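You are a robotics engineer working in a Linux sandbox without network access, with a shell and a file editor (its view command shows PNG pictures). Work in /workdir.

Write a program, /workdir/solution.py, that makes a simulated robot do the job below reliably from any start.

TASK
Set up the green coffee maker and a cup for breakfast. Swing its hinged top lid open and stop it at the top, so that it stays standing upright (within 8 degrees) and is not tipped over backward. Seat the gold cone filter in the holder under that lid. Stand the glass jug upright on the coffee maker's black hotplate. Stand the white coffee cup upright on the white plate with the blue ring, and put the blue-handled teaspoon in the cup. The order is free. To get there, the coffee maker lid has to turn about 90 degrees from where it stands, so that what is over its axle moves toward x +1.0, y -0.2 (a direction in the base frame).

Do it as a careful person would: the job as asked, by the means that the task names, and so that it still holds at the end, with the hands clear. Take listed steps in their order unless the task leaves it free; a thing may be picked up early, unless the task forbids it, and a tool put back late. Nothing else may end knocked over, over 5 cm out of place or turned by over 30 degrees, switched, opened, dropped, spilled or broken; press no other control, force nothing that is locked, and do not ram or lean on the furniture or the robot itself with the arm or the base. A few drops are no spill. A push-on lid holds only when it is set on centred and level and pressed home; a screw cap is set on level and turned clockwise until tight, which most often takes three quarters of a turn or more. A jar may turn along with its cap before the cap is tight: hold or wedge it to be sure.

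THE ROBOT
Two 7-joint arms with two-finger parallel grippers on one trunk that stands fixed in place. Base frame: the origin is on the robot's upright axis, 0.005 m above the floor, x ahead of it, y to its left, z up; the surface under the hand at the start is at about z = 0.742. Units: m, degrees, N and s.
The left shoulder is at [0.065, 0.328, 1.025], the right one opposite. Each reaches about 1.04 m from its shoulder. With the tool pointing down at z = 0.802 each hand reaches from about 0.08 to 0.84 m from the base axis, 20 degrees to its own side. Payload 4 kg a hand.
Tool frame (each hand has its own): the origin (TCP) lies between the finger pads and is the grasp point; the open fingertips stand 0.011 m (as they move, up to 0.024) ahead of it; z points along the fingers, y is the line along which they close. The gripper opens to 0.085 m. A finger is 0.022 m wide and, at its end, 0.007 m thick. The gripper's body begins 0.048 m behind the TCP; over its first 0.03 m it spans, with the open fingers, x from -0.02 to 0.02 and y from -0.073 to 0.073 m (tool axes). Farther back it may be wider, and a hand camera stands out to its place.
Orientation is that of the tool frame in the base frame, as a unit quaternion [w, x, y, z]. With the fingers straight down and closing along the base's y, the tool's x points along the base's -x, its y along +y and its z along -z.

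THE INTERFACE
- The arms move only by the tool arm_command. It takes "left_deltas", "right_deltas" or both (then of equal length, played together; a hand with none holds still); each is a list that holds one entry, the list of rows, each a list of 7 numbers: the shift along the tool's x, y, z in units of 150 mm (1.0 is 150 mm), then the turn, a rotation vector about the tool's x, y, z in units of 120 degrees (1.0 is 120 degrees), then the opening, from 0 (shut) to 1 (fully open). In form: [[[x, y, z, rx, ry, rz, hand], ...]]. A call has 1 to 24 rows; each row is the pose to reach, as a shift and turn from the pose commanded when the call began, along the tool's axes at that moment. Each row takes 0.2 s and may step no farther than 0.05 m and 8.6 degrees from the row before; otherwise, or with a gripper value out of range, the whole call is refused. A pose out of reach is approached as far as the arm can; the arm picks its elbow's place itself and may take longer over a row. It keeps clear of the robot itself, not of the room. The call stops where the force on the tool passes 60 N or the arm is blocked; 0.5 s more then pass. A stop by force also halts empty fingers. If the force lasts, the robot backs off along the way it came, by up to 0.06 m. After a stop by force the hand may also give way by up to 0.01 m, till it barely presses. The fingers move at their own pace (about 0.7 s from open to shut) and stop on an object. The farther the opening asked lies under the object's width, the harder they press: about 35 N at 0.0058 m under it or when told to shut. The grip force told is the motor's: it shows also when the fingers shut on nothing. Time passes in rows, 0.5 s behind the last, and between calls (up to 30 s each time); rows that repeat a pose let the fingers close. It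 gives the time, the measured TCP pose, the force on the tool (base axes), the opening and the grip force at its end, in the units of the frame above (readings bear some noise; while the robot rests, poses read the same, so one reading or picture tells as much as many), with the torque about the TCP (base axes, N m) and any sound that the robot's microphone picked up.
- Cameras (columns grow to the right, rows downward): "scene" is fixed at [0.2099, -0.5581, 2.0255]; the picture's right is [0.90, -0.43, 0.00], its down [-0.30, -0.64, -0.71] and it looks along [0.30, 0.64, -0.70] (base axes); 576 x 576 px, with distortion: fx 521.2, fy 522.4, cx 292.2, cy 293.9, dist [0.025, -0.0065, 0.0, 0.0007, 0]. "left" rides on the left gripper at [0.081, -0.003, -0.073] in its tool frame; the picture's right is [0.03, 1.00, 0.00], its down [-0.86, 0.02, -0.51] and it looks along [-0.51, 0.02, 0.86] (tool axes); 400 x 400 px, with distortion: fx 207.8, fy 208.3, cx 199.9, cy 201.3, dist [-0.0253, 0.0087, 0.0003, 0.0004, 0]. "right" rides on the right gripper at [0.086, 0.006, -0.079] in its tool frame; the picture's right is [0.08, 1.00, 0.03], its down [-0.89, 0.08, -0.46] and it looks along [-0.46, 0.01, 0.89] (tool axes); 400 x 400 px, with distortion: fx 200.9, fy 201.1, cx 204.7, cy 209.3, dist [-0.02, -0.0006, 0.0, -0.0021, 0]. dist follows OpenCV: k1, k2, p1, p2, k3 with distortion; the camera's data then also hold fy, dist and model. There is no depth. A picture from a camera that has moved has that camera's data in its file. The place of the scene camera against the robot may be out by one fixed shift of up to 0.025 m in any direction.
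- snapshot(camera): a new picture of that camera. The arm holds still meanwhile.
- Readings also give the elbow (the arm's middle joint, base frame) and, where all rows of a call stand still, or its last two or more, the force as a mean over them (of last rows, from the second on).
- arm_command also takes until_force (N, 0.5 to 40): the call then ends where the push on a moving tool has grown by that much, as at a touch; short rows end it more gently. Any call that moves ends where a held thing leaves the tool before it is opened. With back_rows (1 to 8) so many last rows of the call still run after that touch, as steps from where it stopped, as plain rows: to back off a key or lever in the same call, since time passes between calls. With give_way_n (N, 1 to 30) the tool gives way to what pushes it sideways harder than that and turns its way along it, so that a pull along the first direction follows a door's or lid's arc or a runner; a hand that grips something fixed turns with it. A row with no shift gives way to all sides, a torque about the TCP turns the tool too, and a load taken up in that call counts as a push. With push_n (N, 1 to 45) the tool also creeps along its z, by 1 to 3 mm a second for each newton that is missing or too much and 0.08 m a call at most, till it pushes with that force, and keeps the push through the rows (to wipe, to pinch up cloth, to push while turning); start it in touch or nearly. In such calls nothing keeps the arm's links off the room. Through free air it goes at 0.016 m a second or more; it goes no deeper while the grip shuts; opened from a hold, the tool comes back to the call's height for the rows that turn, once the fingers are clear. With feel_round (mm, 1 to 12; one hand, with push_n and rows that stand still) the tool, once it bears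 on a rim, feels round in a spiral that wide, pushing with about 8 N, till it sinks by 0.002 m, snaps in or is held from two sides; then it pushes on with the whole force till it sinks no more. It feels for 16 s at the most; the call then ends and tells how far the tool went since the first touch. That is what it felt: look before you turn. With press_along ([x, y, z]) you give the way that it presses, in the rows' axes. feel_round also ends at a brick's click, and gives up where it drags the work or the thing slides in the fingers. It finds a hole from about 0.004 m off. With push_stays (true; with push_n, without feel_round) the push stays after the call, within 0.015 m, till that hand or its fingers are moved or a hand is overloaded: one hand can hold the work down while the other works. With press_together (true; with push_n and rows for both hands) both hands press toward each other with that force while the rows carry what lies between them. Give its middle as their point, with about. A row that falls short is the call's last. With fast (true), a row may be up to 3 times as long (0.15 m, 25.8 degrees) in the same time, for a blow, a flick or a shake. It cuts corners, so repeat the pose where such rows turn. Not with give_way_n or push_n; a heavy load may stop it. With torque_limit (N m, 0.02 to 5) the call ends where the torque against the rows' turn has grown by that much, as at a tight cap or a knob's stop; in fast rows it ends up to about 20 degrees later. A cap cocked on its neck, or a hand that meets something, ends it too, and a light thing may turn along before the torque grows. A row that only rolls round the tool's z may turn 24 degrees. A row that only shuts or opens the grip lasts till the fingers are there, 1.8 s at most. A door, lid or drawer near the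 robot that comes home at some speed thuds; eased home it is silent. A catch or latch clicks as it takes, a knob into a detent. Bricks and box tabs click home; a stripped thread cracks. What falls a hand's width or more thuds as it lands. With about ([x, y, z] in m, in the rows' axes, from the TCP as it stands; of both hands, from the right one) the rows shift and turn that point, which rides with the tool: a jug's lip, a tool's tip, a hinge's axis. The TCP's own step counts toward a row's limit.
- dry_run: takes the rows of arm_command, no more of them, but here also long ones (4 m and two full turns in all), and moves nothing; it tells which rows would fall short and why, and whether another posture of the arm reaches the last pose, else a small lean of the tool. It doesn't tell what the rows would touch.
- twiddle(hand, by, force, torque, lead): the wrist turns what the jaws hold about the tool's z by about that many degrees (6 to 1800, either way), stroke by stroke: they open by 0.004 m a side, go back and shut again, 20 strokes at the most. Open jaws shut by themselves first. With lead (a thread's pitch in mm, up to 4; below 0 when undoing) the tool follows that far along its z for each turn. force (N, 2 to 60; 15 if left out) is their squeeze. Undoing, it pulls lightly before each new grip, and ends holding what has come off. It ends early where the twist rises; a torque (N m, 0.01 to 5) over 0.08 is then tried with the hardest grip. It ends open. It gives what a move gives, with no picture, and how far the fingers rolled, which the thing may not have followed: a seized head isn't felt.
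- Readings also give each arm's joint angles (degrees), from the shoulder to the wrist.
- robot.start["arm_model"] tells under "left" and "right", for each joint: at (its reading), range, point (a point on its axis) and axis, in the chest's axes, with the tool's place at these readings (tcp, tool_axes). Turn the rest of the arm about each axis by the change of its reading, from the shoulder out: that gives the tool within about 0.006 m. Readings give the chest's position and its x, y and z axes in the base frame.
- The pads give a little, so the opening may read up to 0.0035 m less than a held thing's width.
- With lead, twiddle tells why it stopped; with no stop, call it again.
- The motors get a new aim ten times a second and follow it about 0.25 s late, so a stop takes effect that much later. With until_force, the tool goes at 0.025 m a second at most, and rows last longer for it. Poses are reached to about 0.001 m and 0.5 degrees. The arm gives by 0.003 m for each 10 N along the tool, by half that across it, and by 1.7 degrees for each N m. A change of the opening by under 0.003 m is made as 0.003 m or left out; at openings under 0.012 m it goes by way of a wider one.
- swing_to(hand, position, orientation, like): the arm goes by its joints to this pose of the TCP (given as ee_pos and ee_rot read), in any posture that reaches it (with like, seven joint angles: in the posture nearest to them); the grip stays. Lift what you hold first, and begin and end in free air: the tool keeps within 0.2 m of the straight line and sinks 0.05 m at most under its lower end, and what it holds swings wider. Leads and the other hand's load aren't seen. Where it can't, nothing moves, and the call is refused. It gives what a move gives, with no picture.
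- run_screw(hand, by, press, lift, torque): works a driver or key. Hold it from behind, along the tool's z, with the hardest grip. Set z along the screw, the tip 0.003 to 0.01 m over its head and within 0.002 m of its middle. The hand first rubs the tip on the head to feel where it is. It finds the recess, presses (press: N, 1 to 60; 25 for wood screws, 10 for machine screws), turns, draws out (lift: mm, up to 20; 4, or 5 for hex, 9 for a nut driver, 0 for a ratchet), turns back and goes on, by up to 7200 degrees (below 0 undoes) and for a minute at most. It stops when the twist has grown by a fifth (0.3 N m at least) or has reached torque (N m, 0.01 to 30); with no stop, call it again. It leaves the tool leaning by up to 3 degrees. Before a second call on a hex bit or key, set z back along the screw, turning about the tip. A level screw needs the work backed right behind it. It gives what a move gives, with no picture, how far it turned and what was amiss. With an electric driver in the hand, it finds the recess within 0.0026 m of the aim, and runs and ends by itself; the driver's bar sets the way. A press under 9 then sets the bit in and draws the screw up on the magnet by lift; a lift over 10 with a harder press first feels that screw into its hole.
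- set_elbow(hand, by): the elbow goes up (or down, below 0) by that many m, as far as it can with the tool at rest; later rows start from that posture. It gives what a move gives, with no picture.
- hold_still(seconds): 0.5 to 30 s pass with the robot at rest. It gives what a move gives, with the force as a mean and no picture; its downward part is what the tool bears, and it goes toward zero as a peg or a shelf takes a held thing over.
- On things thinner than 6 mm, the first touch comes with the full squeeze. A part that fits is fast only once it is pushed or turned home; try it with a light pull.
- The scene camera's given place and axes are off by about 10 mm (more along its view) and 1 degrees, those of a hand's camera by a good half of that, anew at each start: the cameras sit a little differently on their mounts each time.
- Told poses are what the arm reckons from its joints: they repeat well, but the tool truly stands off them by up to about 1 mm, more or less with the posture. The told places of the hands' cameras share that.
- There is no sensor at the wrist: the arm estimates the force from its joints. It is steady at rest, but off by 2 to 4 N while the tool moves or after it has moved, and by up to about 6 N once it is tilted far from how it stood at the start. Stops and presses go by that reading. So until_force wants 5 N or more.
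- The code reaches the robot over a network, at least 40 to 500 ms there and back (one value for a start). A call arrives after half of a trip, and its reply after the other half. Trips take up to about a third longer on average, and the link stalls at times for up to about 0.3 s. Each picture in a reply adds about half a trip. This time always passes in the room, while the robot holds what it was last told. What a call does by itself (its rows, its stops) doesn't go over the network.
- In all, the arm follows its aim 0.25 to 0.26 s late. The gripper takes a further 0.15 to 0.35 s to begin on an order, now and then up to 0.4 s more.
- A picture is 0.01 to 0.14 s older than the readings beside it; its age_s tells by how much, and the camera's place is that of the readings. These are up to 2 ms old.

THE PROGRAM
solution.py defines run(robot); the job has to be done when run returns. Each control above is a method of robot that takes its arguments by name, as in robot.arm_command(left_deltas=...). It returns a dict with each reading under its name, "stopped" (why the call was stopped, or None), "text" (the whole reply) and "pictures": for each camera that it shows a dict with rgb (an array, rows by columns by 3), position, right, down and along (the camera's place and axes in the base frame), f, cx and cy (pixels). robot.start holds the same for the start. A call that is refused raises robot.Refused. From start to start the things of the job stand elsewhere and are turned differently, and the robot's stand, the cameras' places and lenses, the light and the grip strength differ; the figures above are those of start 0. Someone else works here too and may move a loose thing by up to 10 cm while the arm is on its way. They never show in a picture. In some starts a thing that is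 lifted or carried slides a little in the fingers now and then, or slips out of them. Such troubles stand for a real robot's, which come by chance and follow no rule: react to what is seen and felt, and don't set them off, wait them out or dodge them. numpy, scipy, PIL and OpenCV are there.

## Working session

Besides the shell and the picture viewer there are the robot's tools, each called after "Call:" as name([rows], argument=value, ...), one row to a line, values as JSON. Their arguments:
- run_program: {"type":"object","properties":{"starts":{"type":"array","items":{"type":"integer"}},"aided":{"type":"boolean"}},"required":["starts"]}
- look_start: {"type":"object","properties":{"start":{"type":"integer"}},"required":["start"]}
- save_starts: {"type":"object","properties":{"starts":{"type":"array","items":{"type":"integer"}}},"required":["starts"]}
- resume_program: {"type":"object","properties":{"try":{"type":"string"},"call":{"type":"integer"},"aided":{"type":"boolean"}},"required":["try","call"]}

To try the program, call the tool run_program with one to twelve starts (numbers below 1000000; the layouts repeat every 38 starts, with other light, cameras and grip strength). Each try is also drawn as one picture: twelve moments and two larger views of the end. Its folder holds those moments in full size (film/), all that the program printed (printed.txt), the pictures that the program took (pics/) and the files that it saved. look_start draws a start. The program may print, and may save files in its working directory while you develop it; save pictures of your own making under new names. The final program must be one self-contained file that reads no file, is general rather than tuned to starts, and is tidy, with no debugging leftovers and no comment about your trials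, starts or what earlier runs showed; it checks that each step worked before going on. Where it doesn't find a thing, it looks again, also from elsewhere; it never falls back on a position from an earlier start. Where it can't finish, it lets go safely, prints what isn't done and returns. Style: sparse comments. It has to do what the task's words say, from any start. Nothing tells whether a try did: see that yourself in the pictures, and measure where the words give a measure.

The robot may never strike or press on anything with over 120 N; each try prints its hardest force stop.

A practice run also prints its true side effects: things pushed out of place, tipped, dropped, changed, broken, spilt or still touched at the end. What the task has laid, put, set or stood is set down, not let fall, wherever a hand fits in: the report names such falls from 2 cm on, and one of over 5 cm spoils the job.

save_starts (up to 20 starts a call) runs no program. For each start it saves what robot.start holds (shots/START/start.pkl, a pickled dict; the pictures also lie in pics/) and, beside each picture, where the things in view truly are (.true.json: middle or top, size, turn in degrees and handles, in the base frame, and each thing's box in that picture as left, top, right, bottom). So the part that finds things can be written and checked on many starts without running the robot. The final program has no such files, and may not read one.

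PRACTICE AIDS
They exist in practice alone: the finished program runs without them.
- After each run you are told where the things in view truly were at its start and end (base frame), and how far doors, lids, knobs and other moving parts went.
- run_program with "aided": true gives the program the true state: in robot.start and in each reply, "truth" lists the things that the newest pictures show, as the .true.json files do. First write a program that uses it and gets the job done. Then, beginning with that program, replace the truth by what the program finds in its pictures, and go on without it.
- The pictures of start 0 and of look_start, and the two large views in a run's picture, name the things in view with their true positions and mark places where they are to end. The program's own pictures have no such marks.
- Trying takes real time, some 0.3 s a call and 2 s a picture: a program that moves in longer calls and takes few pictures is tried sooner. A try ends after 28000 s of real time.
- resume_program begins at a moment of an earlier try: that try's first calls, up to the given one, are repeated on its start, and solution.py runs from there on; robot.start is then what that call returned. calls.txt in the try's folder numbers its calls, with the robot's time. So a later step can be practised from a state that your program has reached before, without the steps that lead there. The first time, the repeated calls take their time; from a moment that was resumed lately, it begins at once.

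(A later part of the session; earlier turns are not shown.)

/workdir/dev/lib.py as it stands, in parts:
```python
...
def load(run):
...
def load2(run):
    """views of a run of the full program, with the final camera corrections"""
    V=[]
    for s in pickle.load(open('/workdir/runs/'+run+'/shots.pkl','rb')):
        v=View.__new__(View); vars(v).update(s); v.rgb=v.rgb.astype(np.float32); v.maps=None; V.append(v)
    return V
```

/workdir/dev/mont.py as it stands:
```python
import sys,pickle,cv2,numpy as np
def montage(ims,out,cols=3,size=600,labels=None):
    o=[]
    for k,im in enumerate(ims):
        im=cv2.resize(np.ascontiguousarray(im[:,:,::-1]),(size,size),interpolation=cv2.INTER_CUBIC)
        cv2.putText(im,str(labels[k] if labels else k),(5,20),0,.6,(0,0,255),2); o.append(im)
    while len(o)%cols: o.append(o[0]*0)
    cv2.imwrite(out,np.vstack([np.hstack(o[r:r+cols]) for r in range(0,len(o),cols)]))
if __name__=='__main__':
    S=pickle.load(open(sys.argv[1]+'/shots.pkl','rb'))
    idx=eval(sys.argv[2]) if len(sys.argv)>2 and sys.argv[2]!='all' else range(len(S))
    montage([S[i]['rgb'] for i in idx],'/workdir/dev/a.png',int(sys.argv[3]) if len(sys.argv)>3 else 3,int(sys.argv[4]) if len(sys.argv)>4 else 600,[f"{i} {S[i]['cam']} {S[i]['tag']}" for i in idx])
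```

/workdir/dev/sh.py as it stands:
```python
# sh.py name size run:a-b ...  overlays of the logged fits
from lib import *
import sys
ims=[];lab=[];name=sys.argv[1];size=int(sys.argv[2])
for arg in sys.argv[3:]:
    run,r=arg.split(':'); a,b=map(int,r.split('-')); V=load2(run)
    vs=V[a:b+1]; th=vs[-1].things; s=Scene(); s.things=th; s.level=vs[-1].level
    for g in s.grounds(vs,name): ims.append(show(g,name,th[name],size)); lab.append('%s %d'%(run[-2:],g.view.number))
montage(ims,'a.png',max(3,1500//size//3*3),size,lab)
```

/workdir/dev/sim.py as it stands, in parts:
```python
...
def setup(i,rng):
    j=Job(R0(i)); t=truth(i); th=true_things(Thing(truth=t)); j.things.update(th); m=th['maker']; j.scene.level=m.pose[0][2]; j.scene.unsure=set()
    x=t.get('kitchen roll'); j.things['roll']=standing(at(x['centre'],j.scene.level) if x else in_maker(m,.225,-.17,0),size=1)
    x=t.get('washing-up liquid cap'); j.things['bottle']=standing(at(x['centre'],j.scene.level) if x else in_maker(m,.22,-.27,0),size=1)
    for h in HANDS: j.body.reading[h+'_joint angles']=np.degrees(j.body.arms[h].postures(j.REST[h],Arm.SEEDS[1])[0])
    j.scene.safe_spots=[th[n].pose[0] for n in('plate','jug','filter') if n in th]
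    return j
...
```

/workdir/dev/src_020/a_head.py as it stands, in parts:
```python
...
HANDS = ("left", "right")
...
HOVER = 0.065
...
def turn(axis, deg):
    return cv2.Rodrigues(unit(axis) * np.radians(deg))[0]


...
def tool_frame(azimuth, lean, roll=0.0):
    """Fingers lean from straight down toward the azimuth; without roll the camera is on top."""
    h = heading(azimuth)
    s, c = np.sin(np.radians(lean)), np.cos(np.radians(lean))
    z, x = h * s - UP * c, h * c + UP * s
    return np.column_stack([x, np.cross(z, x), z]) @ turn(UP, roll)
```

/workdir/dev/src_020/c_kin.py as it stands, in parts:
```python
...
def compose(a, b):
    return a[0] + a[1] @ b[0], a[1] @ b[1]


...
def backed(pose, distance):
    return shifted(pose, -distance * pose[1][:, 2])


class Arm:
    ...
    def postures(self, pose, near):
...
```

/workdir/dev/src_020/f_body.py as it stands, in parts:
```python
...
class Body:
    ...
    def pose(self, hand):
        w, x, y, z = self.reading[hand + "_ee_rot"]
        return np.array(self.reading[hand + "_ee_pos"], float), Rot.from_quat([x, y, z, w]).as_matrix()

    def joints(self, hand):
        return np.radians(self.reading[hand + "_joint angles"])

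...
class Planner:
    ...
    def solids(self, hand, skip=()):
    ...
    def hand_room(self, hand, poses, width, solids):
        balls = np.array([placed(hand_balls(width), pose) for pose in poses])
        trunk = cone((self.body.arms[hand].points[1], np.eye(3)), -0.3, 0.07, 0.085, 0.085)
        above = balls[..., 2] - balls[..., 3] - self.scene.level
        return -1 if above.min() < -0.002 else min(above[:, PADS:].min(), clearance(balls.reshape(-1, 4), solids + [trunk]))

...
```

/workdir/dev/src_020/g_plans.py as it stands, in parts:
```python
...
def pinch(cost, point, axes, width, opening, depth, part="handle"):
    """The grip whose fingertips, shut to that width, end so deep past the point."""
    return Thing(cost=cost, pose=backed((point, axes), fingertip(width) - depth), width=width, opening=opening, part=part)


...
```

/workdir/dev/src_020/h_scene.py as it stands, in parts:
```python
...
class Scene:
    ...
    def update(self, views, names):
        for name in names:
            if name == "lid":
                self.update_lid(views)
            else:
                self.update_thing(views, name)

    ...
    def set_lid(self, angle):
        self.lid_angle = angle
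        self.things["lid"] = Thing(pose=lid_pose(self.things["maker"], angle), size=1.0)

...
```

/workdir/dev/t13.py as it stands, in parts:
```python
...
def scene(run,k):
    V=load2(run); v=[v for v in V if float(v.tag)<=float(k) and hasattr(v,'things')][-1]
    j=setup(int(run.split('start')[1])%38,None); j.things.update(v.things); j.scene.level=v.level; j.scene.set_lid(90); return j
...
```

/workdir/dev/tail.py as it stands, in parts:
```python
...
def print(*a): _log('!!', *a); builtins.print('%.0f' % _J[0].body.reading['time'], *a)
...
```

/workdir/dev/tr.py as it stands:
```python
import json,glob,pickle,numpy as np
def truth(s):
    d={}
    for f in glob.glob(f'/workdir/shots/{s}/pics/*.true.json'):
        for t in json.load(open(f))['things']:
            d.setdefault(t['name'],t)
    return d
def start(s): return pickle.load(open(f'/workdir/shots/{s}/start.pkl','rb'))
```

View /workdir/runs/021_start111/film.png

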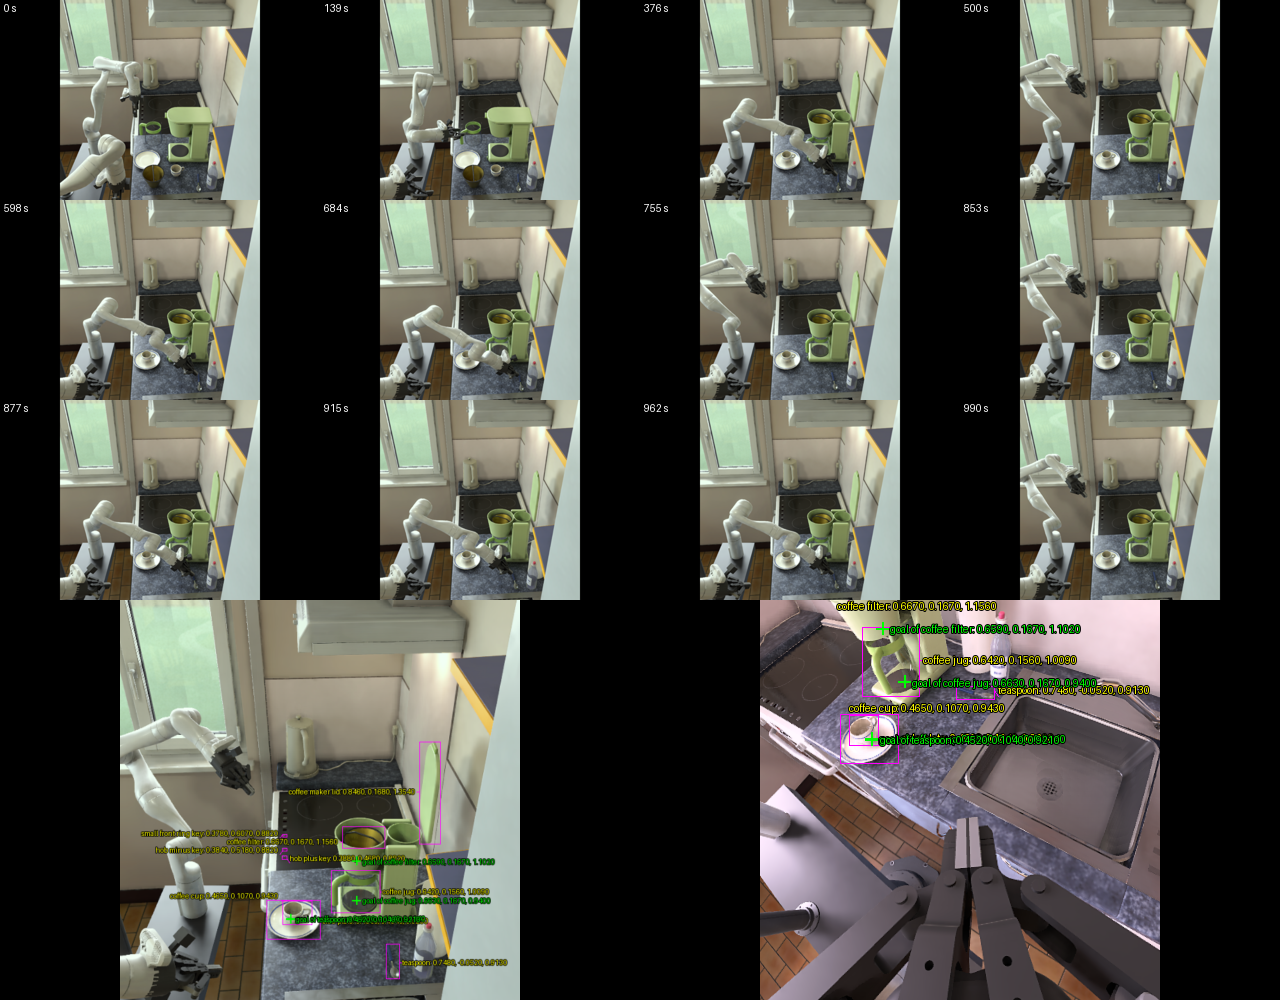

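```bash
cd /workdir; awk '$1>340' runs/021_start111/log.txt | grep -v -E " lid [0-9-]+\.[0-9] sup" | uniq -c -w 22 | cut -c4-190 | sed -E 's/mak.*(spo)/\1/' | head -90
```

```text
   1  340.2  move l [0.4484, 0.1031, 0.9883] off 0.7 F [0.5, -0.8, 0.4] w 0.0605   
   1  342.8  move l [0.4493, 0.1038, 0.9613] off 0.5 F [-0.5, -1.4, 1.3] w 0.0605 6  
   1  344.4  move l [0.4495, 0.1036, 0.9604] off 4.9 F [-0.9, -1.5, 1.9] w 0.0605 6  the force on the tool changed by as muc 
   1  346.6  grip l 0.085 0.0851 
   1  348.5  move l [0.4222, 0.0977, 1.0202] off 1.0 F [1.7, -0.2, -0.2] w 0.0851   
   1  357.0    TRUE coffee cup [0.465, 0.107, 0.943] 11.0 0 0.918
   1  357.0 see 80-82 spo 0.69 e1 0.8s
  35  357.0 plan spoon None 0.0s
   1  357.0 plan spoon ('left', 0.0, [56.0, 41.0, 38.0, 83.0, -30.0, 20.0, 4.0]) 0.1s
   1  357.0 plan spoon ('right', 0.3, [24.0, 60.0, 46.0, 28.0, -63.0, 95.0, 78.0]) 0.1s
   1  362.5  grip l 0 0.0 
   1  370.0 see 83-85 spo 0.85 e2 1.0s
   1  374.9  move l [0.736, -0.0327, 0.959] off 1.1 F [-0.2, -2.1, -0.3] w 0.0 7  
   1  374.9 see 86-88 spo 0.84 e2 0.4s
   1  379.3  move l [0.7508, -0.0351, 0.942] off 7.9 F [1.0, -0.9, 2.6] w 0.0 7  the force on the tool changed by as muc 
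   1  380.3  move l [0.7505, -0.0355, 0.944] off 0.7 F [0.1, -1.0, 0.5] w 0.0   
   1  380.3 see 89-91 spo 0.80 e2 0.4s
   1  383.9  grip l 0 0.0 
   1  387.1  move l [0.7101, -0.0129, 0.9342] off 10.0 F [4.9, -2.8, 5.9] w 0.0   
   1  388.9  move l [0.6628, -0.0005, 0.9743] off 5.4 F [0.1, -2.6, -1.2] w 0.0   
   1  396.6 see 92-94 spo 0.77 e1 1.4s
  35  396.6 plan spoon None 0.0s
   1  396.6 plan spoon ('left', 0.0, [53.0, 40.0, 33.0, 82.0, -18.0, 19.0, -7.0]) 0.1s
   1  396.6 plan spoon ('right', 0.4, [23.0, 61.0, 46.0, 26.0, -64.0, 96.0, 78.0]) 0.2s
   1  401.5  grip l 0 0.0 
   1  407.6 see 95-97 spo 0.89 e1 1.0s
   1  412.6  move l [0.738, -0.0328, 0.9588] off 1.4 F [0.8, -0.9, 0.9] w 0.0 7  
   1  412.6 see 98-100 spo 0.86 e1 0.4s
   1  417.1  move l [0.7523, -0.0356, 0.9418] off 7.5 F [-0.4, -2.3, 1.1] w 0.0 7  the force on the tool changed by as muc 
   1  418.1  move l [0.7509, -0.0356, 0.9434] off 1.7 F [0.2, -2.8, 0.3] w 0.0   
   1  418.1 see 101-103 spo 0.83 e1 1.0s
   1  422.2  grip l 0 0.0 
   1  425.5  move l [0.7105, -0.0132, 0.9344] off 9.8 F [5.3, -4.4, 8.2] w 0.0   
   1  427.3  move l [0.663, -0.0, 0.9724] off 8.1 F [0.8, -1.8, 0.8] w 0.0   
   1  435.0 see 104-106 spo 0.77 e1 1.3s
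  35  435.0 plan spoon None 0.0s
   1  435.0 plan spoon ('left', 0.0, [51.0, 40.0, 30.0, 82.0, -13.0, 19.0, -10.0]) 0.1s
   1  435.0 plan spoon ('right', 0.4, [23.0, 61.0, 46.0, 26.0, -64.0, 96.0, 78.0]) 0.2s
   1  440.0  grip l 0 0.0 
   1  447.6 see 107-109 spo 0.89 e1 1.0s
   1  447.6 !! spoon: the jug has been moved
   1  452.1  move l [0.6671, -0.0126, 1.033] off 0.9 F [0.1, -1.4, 0.9] w 0.0   
   1  459.1 see 110-112 spo 0.74 e1 1.5s
  35  459.1 plan spoon None 0.0s
   1  459.1 plan spoon ('left', 0.0, [56.0, 42.0, 39.0, 82.0, -29.0, 21.0, 3.0]) 0.1s
   1  459.1 plan spoon ('right', 0.0, [23.0, 61.0, 46.0, 26.0, -64.0, 96.0, 78.0]) 0.2s
   1  464.1  grip l 0 0.0 
   1  471.7 see 113-115 spo 0.87 e1 1.0s
   1  476.7  move l [0.7382, -0.031, 0.9584] off 0.3 F [0.1, -2.0, 0.4] w 0.0 7  
   1  476.7 see 116-118 spo 0.87 e1 0.4s
   1  481.3  move l [0.7543, -0.0345, 0.9417] off 7.3 F [0.2, -1.4, 1.3] w 0.0 7  the force on the tool changed by as muc 
   1  482.3  move l [0.7529, -0.035, 0.9439] off 1.5 F [0.7, -1.1, -0.1] w 0.0   
   1  482.3 see 119-121 spo 0.83 e1 0.9s
   1  486.4  grip l 0 0.0 
   1  489.6  move l [0.7108, -0.0122, 0.9342] off 9.7 F [4.0, -2.4, 5.1] w 0.0   
   1  491.7  move l [0.6639, 0.0006, 0.9736] off 6.5 F [0.8, -0.8, 1.2] w 0.0   
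   1  499.1 see 122-124 spo 0.77 e1 1.3s
  35  499.1 plan spoon None 0.0s
   1  499.1 plan spoon ('left', 0.0, [53.0, 41.0, 33.0, 82.0, -18.0, 20.0, -6.0]) 0.1s
   1  499.1 plan spoon ('right', 0.4, [23.0, 61.0, 48.0, 26.0, -65.0, 97.0, 79.0]) 0.5s
   1  504.3  grip l 0 0.0 
   1  510.5 see 125-127 spo 0.87 e2 0.9s
   1  515.4  move l [0.7405, -0.0309, 0.9584] off 0.3 F [-0.6, -1.5, 1.0] w 0.0 7  
   1  515.4 see 128-130 spo 0.87 e2 0.4s
   1  519.9  move l [0.7568, -0.035, 0.9418] off 7.2 F [-0.1, -1.1, 2.0] w 0.0 7  the force on the tool changed by as muc 
   1  521.0  move l [0.755, -0.0344, 0.9429] off 2.4 F [-0.4, -1.9, 0.1] w 0.0   
   1  521.0 see 131-133 spo 0.84 e1 0.4s
   1  524.5  grip l 0 0.0 
   1  527.8  move l [0.7125, -0.011, 0.9344] off 9.4 F [3.5, -4.6, 5.6] w 0.0   
   1  529.6  move l [0.6653, 0.002, 0.9742] off 5.9 F [1.0, -0.9, 0.2] w 0.0   
   1  537.8 see 134-136 spo 0.76 e1 1.3s
  35  537.8 plan spoon None 0.0s
   1  537.8 plan spoon ('left', 0.0, [51.0, 40.0, 30.0, 81.0, -14.0, 19.0, -8.0]) 0.1s
   1  537.8 plan spoon ('right', 0.4, [23.0, 61.0, 47.0, 26.0, -65.0, 96.0, 78.0]) 0.5s
   1  543.0  grip l 0 0.0 
   1  550.9 see 137-139 spo 0.89 e1 1.1s
   1  555.9  move l [0.7422, -0.0314, 0.9576] off 0.7 F [-0.7, -0.2, 0.4] w 0.0 7  
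   1  555.9 see 140-142 spo 0.86 e1 1.0s
   1  560.8  move l [0.7597, -0.0361, 0.9417] off 7.2 F [-1.7, 0.0, 6.3] w 0.0 7  
   1  561.8  move l [0.76, -0.0363, 0.9417] off 2.5 F [-1.1, -0.2, 4.5] w 0.0   
   1  561.8    TRUE teaspoon [0.77, -0.067, 0.913] -95.0 0 0.91
   1  561.8 see 143-145 spo 0.81 e2 1.0s
   1  566.0  grip l 0 0.0 
   1  569.3  move l [0.7165, -0.0114, 0.9343] off 7.7 F [5.0, -2.0, 6.7] w 0.0   
   1  571.2  move l [0.67, 0.0014, 0.9746] off 5.5 F [0.3, -2.2, -1.0] w 0.0   
   1  578.4    TRUE teaspoon [0.765, -0.062, 0.913] -92.0 0 0.91
   1  578.4 see 146-148 spo 0.79 e1 1.4s
  35  578.4 plan spoon None 0.0s
   1  578.4 plan spoon ('left', 0.0, [55.0, 41.0, 36.0, 81.0, -18.0, 21.0, -10.0]) 0.1s
   1  578.4 plan spoon None 0.7s
```

```bash
cd /workdir/dev; export OMP_NUM_THREADS=1 OPENBLAS_NUM_THREADS=1; cat sim2.py; cat mix.py; cat sim.py; cat par.sh; python sh.py spoon 500 021_start111:89-91
```

```text
# offline planning from a logged scene: run:view
from sim import *
for arg in sys.argv[1:]:
    run,k=arg.split(':'); V=load2(run); v=next(v for v in V if float(v.tag)>=float(k) and hasattr(v,'things'))
    j=setup(int(run.split('start')[1])%38,None); j.things.update(v.things); j.scene.level=v.level; j.scene.set_lid(90); T=time.time()
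    print(arg,play(j,['jug','filter','cup','spoon']),'%.0fs'%(time.time()-T))
# offline planner check on layouts mixed from the known ones
from sim import *
J=[setup(i,None) for i in range(38)]
REL=[{n:compose(inverse(j.things['maker'].pose),j.things[n].pose) for n in Scene.LOOSE} for j in J]
def load_of(name,t): return balls_of(name,t) if name!='plate' else np.array([(*(heading(a)[:2]*.082*t.size),.012,.01) for a in range(0,360,15)]+[(*(heading(a)[:2]*.045),.012,.03) for a in range(0,360,60)])
def mixed(seed):
    rng=np.random.default_rng(seed)
    while True:
        j=setup(int(rng.integers(38)),None); m=j.things['maker']; old={n:j.things.pop(n) for n in Scene.LOOSE}
        for n,t in old.items():
            S=[s for k,x in j.things.items() for s in solids_of(k,x).values()]
            for _ in range(30):
                p,R=REL[rng.integers(38)][n]
                pose=compose(m.pose,(p+[*rng.normal(0,.012,2),0],turn(UP,rng.uniform(0,360) if rng.random()<.6 else rng.normal(0,15))@R))
                if clearance(placed(load_of(n,t),pose),S)>.008: t.pose=pose; j.things[n]=t; break
        if all(n in j.things for n in old): return j
if __name__=='__main__':
  for seed in eval(sys.argv[1]):
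    j=mixed(seed); T=time.time(); m=j.things['maker']
    info={n:(*np.round(compose(inverse(m.pose),j.things[n].pose)[0][:2],2).tolist(),round(yaw_of(j.things[n].pose))) for n in WAYS}
    ok,out=play(j); print(seed,'ok' if ok else 'FAIL',' '.join(out),'%.0fs'%(time.time()-T),'' if ok else (np.round(m.pose[0],2),info),flush=True)
# offline planner check on the true layouts, with a thing displaced
from lib import *
from tr import *
import time,sys
class R0:
    Refused=KeyError
    def __init__(s,i): s.start=start(i)
def setup(i,rng):
    j=Job(R0(i)); t=truth(i); th=true_things(Thing(truth=t)); j.things.update(th); m=th['maker']; j.scene.level=m.pose[0][2]; j.scene.unsure=set()
    x=t.get('kitchen roll'); j.things['roll']=standing(at(x['centre'],j.scene.level) if x else in_maker(m,.225,-.17,0),size=1)
    x=t.get('washing-up liquid cap'); j.things['bottle']=standing(at(x['centre'],j.scene.level) if x else in_maker(m,.22,-.27,0),size=1)
    for h in HANDS: j.body.reading[h+'_joint angles']=np.degrees(j.body.arms[h].postures(j.REST[h],Arm.SEEDS[1])[0])
    j.scene.safe_spots=[th[n].pose[0] for n in('plate','jug','filter') if n in th]
    return j
def displace(j,name,rng,tilt=0):
    t=j.things[name]; m=j.things['maker']
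    load=balls_of(name,t) if name!='plate' else np.array([(*(heading(a)[:2]*.082*t.size),.012,.01) for a in range(0,360,15)]+[(*(heading(a)[:2]*.045),.012,.03) for a in range(0,360,60)])
    S=[s for k,x in j.things.items() if k!=name for s in solids_of(k,x).values()]
    for _ in range(200):
        pose=(t.pose[0]+heading(rng.uniform(0,360))*rng.uniform(.03,.1),turn(UP,rng.uniform(-40,40))@t.pose[1])
        if tilt:
            h,R=stances_of(name,t.size,(tilt,))[rng.integers(1,25)]; pose=(pose[0]+UP*h,R@turn(UP,rng.uniform(0,360) if name=='filter' else 0 if tilt<40 else rng.choice([-62,62])))
        u,v,_=(pose[0]-m.pose[0])@m.pose[1]
        if clearance(placed(load,pose),S)>.01 and u>-.26 and -.28<v<.16: t.pose=pose; return
def play(j,names=GOALS):
    out=[]
    def transfer(plan,routes):
        take=compose(j.things[plan.name].pose,plan.grip); z=take[1][:,2]
        out.append('%s%s%d/%d'%(plan.name[0].upper()+{.028:'rim',FULL_OPEN:'w'}.get(plan.opening,''),plan.hand[0],bearing(z),np.degrees(np.arccos(-z[2])))); j.things[plan.name].pose=plan.route.landing[-1]
    j.transfer=transfer; j.slide=lambda p:(out.append('slide'),transfer(p,None))
    for rnd in range(2):
      for n in names:
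        if n=='lid':
            if rnd: continue
            p=j.planner.lift_lid(); out.append('L'+(p.hand[0] if p else ' NOLID')); j.scene.set_lid(90); continue
        for _ in range(3):
            if j.scene.done(n) or (n=='spoon' and not j.scene.done('cup')): break
            try: j.put(n)
            except Failed as e: out.append('NO-'+n); break
    return all(j.scene.done(n) for n in names),out
if __name__=='__main__':
  for i in eval(sys.argv[1]):
    for name in sys.argv[2].split(','):
      rng=np.random.default_rng(i+100*int(sys.argv[3])); j=setup(i,rng); T=time.time()
      if any(n not in j.things for n in j.scene.LOOSE): print(i,'incomplete'); break
      name,_,tilt=name.partition(':')
      if name!='none': displace(j,name,rng,int(tilt or 0))
      l=compose(inverse(j.things['maker'].pose),j.things[name].pose) if name!='none' else None
      ok,out=play(j); print(i,name,'ok' if ok else 'FAIL',' '.join(out),'%.0fs'%(time.time()-T),l and (np.round(l[0][:2],2).tolist(),round(yaw_of(l) if not tilt else bearing(l[1][:,2]))),flush=True)
#!/bin/bash
export OMP_NUM_THREADS=1 OPENBLAS_NUM_THREADS=1
cd /workdir/dev; (python sim.py "range(0,38,2)" $1 $2 > s1.txt 2>&1 & python sim.py "range(1,38,2)" $1 $2 > s2.txt 2>&1; wait); cat s1.txt s2.txt > s.txt
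```

View /workdir/dev/a.png

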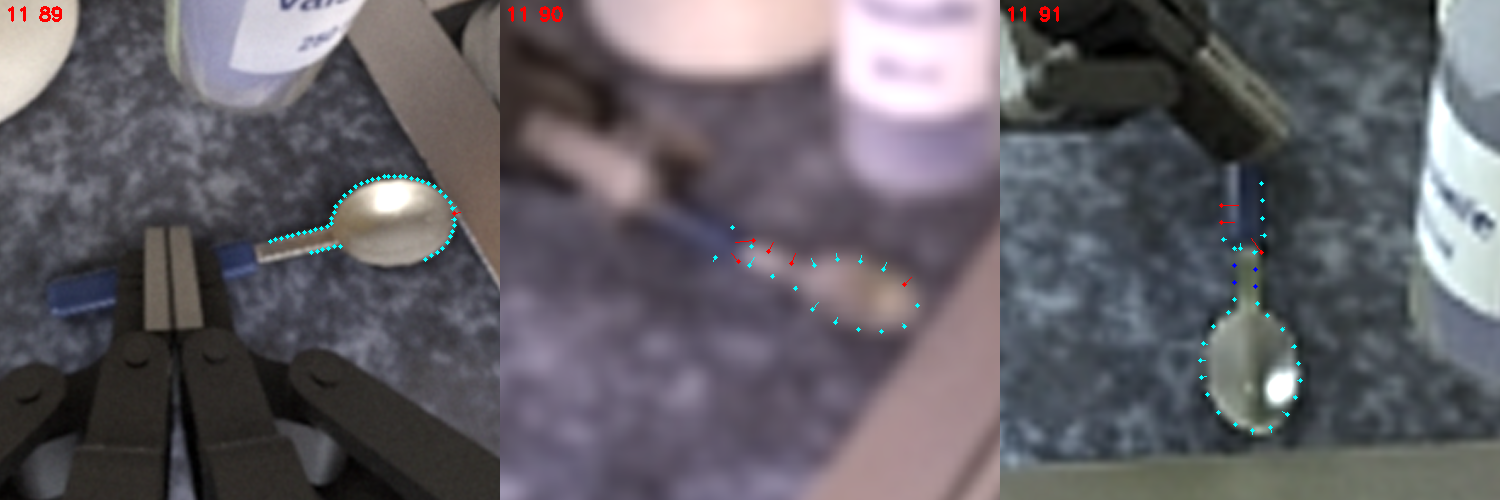

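```bash
cd /workdir/dev; export OMP_NUM_THREADS=1 OPENBLAS_NUM_THREADS=1; cat > t24.py <<'E'
from sim import *
V=load2('021_start111'); v=V[82]
j=setup(111%38,None); print({n:np.round(t.pose[0],3) for n,t in j.things.items()}); j.things.update(v.things); j.scene.level=v.level; j.scene.set_lid(90)
print({n:np.round(t.pose[0],3) for n,t in j.things.items()})
P=j.planner; sp=j.things['spoon']
for hand in HANDS:
  S=P.solids(hand,[('spoon','handle')])
  for side in (0,-6,-12):
   for lean,roll in itertools.product((-24,-12,0,10,20,30),(0,180)):
    g=pinch(0,np.array([-.2*.138,0,.003]),turn([1,0,0],-side)@tool_frame(0,lean,roll),.0115,.026,0); take=compose(sp.pose,g.pose)
    reach=[backed(take,gap) for gap in (HOVER,HOVER/2,0)]; arm=j.body.arms[hand]
    d=np.linalg.norm(backed(take,.31)[0]-arm.points[1])
    if d<.77: print(hand,side,lean,roll,round(d,3),round(P.hand_room(hand,reach,.026,S),3),[np.degrees(q).round().tolist() for q in arm.postures(take,j.body.joints(hand))][:1])
E
python t24.py; grep -l "off 10\.\|off 9\." ../runs/01[5-9]*/log.txt | head; grep -h -B3 -A8 "grip . 0 0.0 *$" ../runs/01[5-9]*/log.txt | grep -c "TRUE teaspoon"
```

```text
{'maker': array([0.663, 0.167, 0.91 ]), 'lid': array([0.844, 0.168, 1.222]), 'jug': array([0.487, 0.288, 0.91 ]), 'filter': array([ 0.504, -0.075,  0.91 ]), 'cup': array([ 0.633, -0.004,  0.91 ]), 'plate': array([0.452, 0.104, 0.91 ]), 'spoon': array([ 0.761, -0.067,  0.91 ]), 'roll': array([ 0.889, -0.002,  0.91 ]), 'bottle': array([ 0.884, -0.102,  0.91 ])}
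{'maker': array([0.662, 0.167, 0.91 ]), 'lid': array([0.843, 0.17 , 1.222]), 'jug': array([0.662, 0.169, 0.94 ]), 'filter': array([0.665, 0.167, 1.102]), 'cup': array([0.452, 0.103, 0.919]), 'plate': array([0.452, 0.104, 0.91 ]), 'spoon': array([ 0.761, -0.066,  0.91 ]), 'roll': array([0.405, 0.4  , 0.91 ]), 'bottle': array([ 0.83, -0.09,  0.91])}
left 0 30 0 0.761 -0.083 []
left 0 30 180 0.761 -0.083 []
left -6 10 0 0.767 0.003 []
left -6 10 180 0.767 -0.014 []
left -6 20 0 0.748 -0.054 []
left -6 20 180 0.748 -0.054 []
left -6 30 0 0.732 -1 []
left -6 30 180 0.732 -1 []
left -12 0 0 0.757 0.005 []
left -12 0 180 0.757 0.005 []
left -12 10 0 0.735 0.0 []
left -12 10 180 0.735 -0.016 []
left -12 20 0 0.716 -1 [[-168.0, -68.0, 134.0, 24.0, 28.0, 76.0, 69.0]]
left -12 20 180 0.716 -1 [[26.0, 65.0, 30.0, 23.0, -45.0, 80.0, -97.0]]
left -12 30 0 0.703 -1 [[18.0, 62.0, 6.0, 32.0, -35.0, 71.0, 89.0]]
left -12 30 180 0.703 -1 [[25.0, 64.0, 35.0, 33.0, -62.0, 77.0, -85.0]]
right 0 -24 0 0.73 -0.036 []
right 0 -24 180 0.73 -0.036 []
right 0 -12 0 0.758 -0.032 []
right 0 -12 180 0.758 -0.032 []
right -6 -24 0 0.701 -0.026 [[24.0, 63.0, 42.0, 34.0, -60.0, 83.0, -94.0]]
right -6 -24 180 0.701 -0.026 [[11.0, 61.0, -9.0, 33.0, -13.0, 74.0, 74.0]]
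right -6 -12 0 0.727 -0.018 []
right -6 -12 180 0.727 -0.018 []
right -6 0 0 0.758 -0.0 []
right -6 0 180 0.758 -0.0 []
right -12 -24 0 0.671 -1 [[30.0, 58.0, 47.0, 48.0, -64.0, 74.0, -84.0]]
right -12 -24 180 0.671 -1 [[10.0, 55.0, -12.0, 47.0, -10.0, 60.0, 76.0]]
right -12 -12 0 0.696 -0.008 [[27.0, 59.0, 28.0, 36.0, -32.0, 74.0, -104.0]]
right -12 -12 180 0.696 -0.008 [[17.0, 58.0, -12.0, 35.0, 5.0, 71.0, 64.0]]
right -12 0 0 0.728 0.005 []
right -12 0 180 0.728 0.005 []
right -12 10 0 0.756 0.0 []
right -12 10 180 0.756 -0.016 []
../runs/017_start53/log.txt
../runs/018_start86/log.txt
3
```

```bash
cd /workdir/dev; export OMP_NUM_THREADS=1 OPENBLAS_NUM_THREADS=1; grep -l "push_n" ../runs/*/calls.txt; for f in $(grep -l " grip . 0 0.0" ../runs/0[12]*/log.txt); do awk -v f=$f '/ see /{s=NR} / grip . 0 0\.0 /{if(NR==s+1){print f,$1}}' $f; done | awk '{c[$1]++} END{for(k in c)print k,c[k]}'; cat > t25.py <<'E'
from lib import *
import sys
for run in sys.argv[1:]:
    run=os.path.basename(run)
    S=pickle.load(open('/workdir/runs/'+run+'/shots.pkl','rb'))
    s=[s for s in S if 'things' in s][-1]; th=s['things']; m=th['maker']; T={}
    for x in S: T.update(x['truth'])
    rel=lambda p:np.round((np.array(p)-m.pose[0])@m.pose[1],3)[:2].tolist()
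    print(run,[rel(th[n].pose[0])+[round(th[n].support,2)] if n in th else None for n in('roll','bottle')],[rel(T[n]['centre']) if n in T else None for n in('kitchen roll','washing-up liquid cap')])
E
python t25.py ../runs/01[89]* ../runs/02[01]*
```

```text
../runs/021_start116/log.txt 1
../runs/020_start104/log.txt 1
../runs/018_start87/log.txt 1
../runs/018_start78/log.txt 1
../runs/015_start23/log.txt 1
../runs/013_start27/log.txt 1
../runs/021_start110/log.txt 1
../runs/020_start103/log.txt 1
../runs/018_start86/log.txt 1
../runs/018_start77/log.txt 1
../runs/016_start31/log.txt 1
../runs/014_start49/log.txt 1
../runs/013_start35/log.txt 1
../runs/013_start3/log.txt 1
../runs/020_start102/log.txt 1
../runs/018_start85/log.txt 1
../runs/018_start76/log.txt 1
../runs/017_start71/log.txt 1
../runs/017_start53/log.txt 1
../runs/014_start66/log.txt 1
../runs/018_start84/log.txt 1
../runs/017_start61/log.txt 1
../runs/016_start29/log.txt 1
../runs/014_start24/log.txt 2
../runs/013_start10/log.txt 1
../runs/012_start10/log.txt 9
../runs/019_start92/log.txt 1
../runs/018_start83/log.txt 1
../runs/017_start69/log.txt 1
../runs/016_start37/log.txt 1
../runs/021_start115/log.txt 1
../runs/020_start108/log.txt 1
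../runs/019_start91/log.txt 1
../runs/016_start36/log.txt 2
../runs/015_start22/log.txt 1
../runs/014_start3/log.txt 2
../runs/021_start114/log.txt 1
../runs/019_start90/log.txt 1
../runs/013_start16/log.txt 1
../runs/021_start113/log.txt 1
../runs/020_start101/log.txt 1
../runs/019_start98/log.txt 1
../runs/019_start89/log.txt 1
../runs/016_start34/log.txt 1
../runs/021_start112/log.txt 1
../runs/020_start100/log.txt 2
../runs/019_start97/log.txt 1
../runs/019_start88/log.txt 1
../runs/017_start74/log.txt 1
../runs/016_start33/log.txt 1
../runs/015_start19/log.txt 1
../runs/012_start5/log.txt 1
../runs/021_start111/log.txt 15
../runs/021_start102/log.txt 1
../runs/019_start96/log.txt 1
../runs/018_start82/log.txt 1
../runs/013_start13/log.txt 1
../runs/020_start107/log.txt 1
../runs/019_start95/log.txt 1
../runs/018_start81/log.txt 1
../runs/015_start26/log.txt 1
../runs/015_start17/log.txt 1
../runs/013_start12/log.txt 1
../runs/021_start109/log.txt 1
../runs/020_start99/log.txt 1
../runs/020_start106/log.txt 1
../runs/019_start94/log.txt 1
../runs/019_start85/log.txt 1
../runs/018_start80/log.txt 1
../runs/013_start20/log.txt 1
../runs/021_start108/log.txt 1
../runs/020_start105/log.txt 1
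../runs/019_start93/log.txt 1
../runs/018_start79/log.txt 2
../runs/015_start15/log.txt 1
018_start76 [[0.196, -0.169, 0.88], [0.258, -0.256, 0.64]] [[0.197, -0.169], [0.267, -0.258]]
018_start77 [[0.227, -0.152, 0.85], [0.26, -0.258, 0.91]] [[0.235, -0.152], [0.258, -0.261]]
018_start78 [[0.219, -0.155, 0.88], [0.169, -0.253, 0.91]] [[0.219, -0.155], [0.169, -0.255]]
018_start79 [[0.179, -0.167, 0.79], [0.205, -0.271, 0.91]] [[0.186, -0.158], [0.208, -0.267]]
018_start80 [[0.257, -0.132, 0.54], [0.21, -0.267, 0.91]] [[0.251, -0.145], [0.207, -0.267]]
018_start81 [[0.187, -0.152, 0.88], [0.206, -0.268, 0.91]] [[0.182, -0.153], [0.208, -0.267]]
018_start82 [[0.242, -0.173, 0.83], [0.192, -0.266, 0.91]] [[0.245, -0.168], [0.196, -0.266]]
018_start83 [[0.239, -0.209, 0.83], [0.161, -0.272, 0.91]] [[0.251, -0.202], [0.163, -0.269]]
018_start84 [[0.258, -0.183, 0.69], [0.198, -0.27, 0.91]] [[0.252, -0.181], [0.199, -0.266]]
018_start85 [[0.217, -0.149, 0.77], [0.145, -0.251, 0.91]] [[0.228, -0.144], [0.149, -0.25]]
018_start86 [[0.246, -0.131, 0.87], [0.218, -0.259, 0.91]] [[0.241, -0.138], [0.222, -0.257]]
018_start87 [[0.225, -0.166, 0.83], [0.171, -0.258, 0.91]] [[0.235, -0.163], [0.173, -0.255]]
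019_start85 [[0.217, -0.149, 0.77], [0.145, -0.252, 0.91]] [[0.227, -0.145], [0.149, -0.251]]
019_start88 [[0.241, -0.173, 0.84], [0.183, -0.267, 0.91]] [[0.249, -0.172], [0.189, -0.267]]
019_start89 [[0.195, -0.157, 0.89], [0.242, -0.261, 0.89]] [[0.187, -0.159], [0.246, -0.255]]
019_start90 [[0.21, -0.164, 0.88], [0.167, -0.271, 0.91]] [[0.207, -0.171], [0.175, -0.267]]
019_start91 [[0.189, -0.165, 0.82], [0.257, -0.245, 0.79]] [[0.191, -0.162], [0.263, -0.243]]
019_start92 [[0.211, -0.155, 0.9], [0.164, -0.261, 0.91]] [[0.204, -0.158], [0.169, -0.257]]
019_start93 [[0.234, -0.137, 0.6], [0.207, -0.269, 0.55]] [[0.238, -0.141], [0.209, -0.266]]
019_start94 [[0.242, -0.166, 0.78], [0.205, -0.27, 0.91]] [[0.231, -0.173], [0.207, -0.268]]
019_start95 [[0.234, -0.149, 0.71], [0.18, -0.273, 0.91]] [[0.222, -0.154], [0.186, -0.27]]
019_start96 [[0.248, -0.145, 0.75], [0.193, -0.263, 0.91]] [[0.248, -0.149], [0.197, -0.261]]
019_start97 [[0.256, -0.163, 0.88], [0.186, -0.252, 0.91]] [[0.248, -0.17], [0.187, -0.255]]
019_start98 [[0.196, -0.163, 0.68], [0.222, -0.269, 0.55]] [[0.205, -0.161], [0.224, -0.267]]
020_start100 [[0.202, -0.16, 0.85], [0.226, -0.258, 0.91]] [[0.193, -0.16], [0.229, -0.258]]
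020_start101 [[0.222, -0.165, 0.88], [0.208, -0.265, 0.91]] [[0.223, -0.164], [0.211, -0.265]]
020_start102 [[0.242, -0.142, 0.83], [0.198, -0.257, 0.91]] [[0.23, -0.151], [0.2, -0.258]]
020_start103 [[0.239, -0.149, 0.77], [0.173, -0.237, 0.91]] [[0.243, -0.146], [0.17, -0.24]]
020_start104 [[0.241, -0.138, 0.84], [0.245, -0.259, 0.91]] [[0.24, -0.137], [0.249, -0.257]]
020_start105 [[0.185, -0.167, 0.87], [0.169, -0.27, 0.91]] [[0.187, -0.167], [0.172, -0.269]]
020_start106 [[0.198, -0.158, 0.72], [0.203, -0.268, 0.91]] [[0.187, -0.162], [0.207, -0.267]]
020_start107 [[0.201, -0.166, 0.79], [0.201, -0.266, 0.91]] [[0.194, -0.167], [0.203, -0.266]]
020_start108 [[0.255, -0.069, 0.7], [0.148, -0.268, 0.59]] [[0.251, -0.143], [0.153, -0.265]]
020_start99 [[0.254, -0.136, 0.83], [0.226, -0.25, 0.91]] [[0.241, -0.139], [0.232, -0.251]]
021_start102 [[0.242, -0.142, 0.82], [0.199, -0.257, 0.91]] [[0.23, -0.151], [0.201, -0.258]]
021_start108 [[0.258, -0.138, 0.87], [0.148, -0.268, 0.92]] [[0.252, -0.143], [0.153, -0.265]]
021_start109 [[0.191, -0.158, 0.81], [0.15, -0.268, 0.91]] [[0.179, -0.166], [0.152, -0.27]]
021_start110 [[0.198, -0.154, 0.8], [0.21, -0.269, 0.91]] [[0.186, -0.161], [0.209, -0.266]]
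021_start111 [[-0.254, 0.237, 0.54], [0.164, -0.26, 0.92]] [[0.213, -0.154], [0.166, -0.257]]
021_start112 [[0.213, -0.166, 0.83], [0.208, -0.268, 0.91]] [[0.209, -0.168], [0.207, -0.267]]
021_start113 [[0.243, -0.163, 0.82], [0.237, -0.265, 0.91]] [[0.251, -0.161], [0.237, -0.266]]
021_start114 [[0.196, -0.168, 0.85], [0.259, -0.254, 0.65]] [[0.197, -0.167], [0.267, -0.256]]
021_start115 [[0.23, -0.149, 0.75], [0.259, -0.261, 0.89]] [[0.238, -0.149], [0.262, -0.259]]
021_start116 [[0.219, -0.157, 0.77], [0.17, -0.25, 0.91]] [[0.219, -0.152], [0.17, -0.252]]
```

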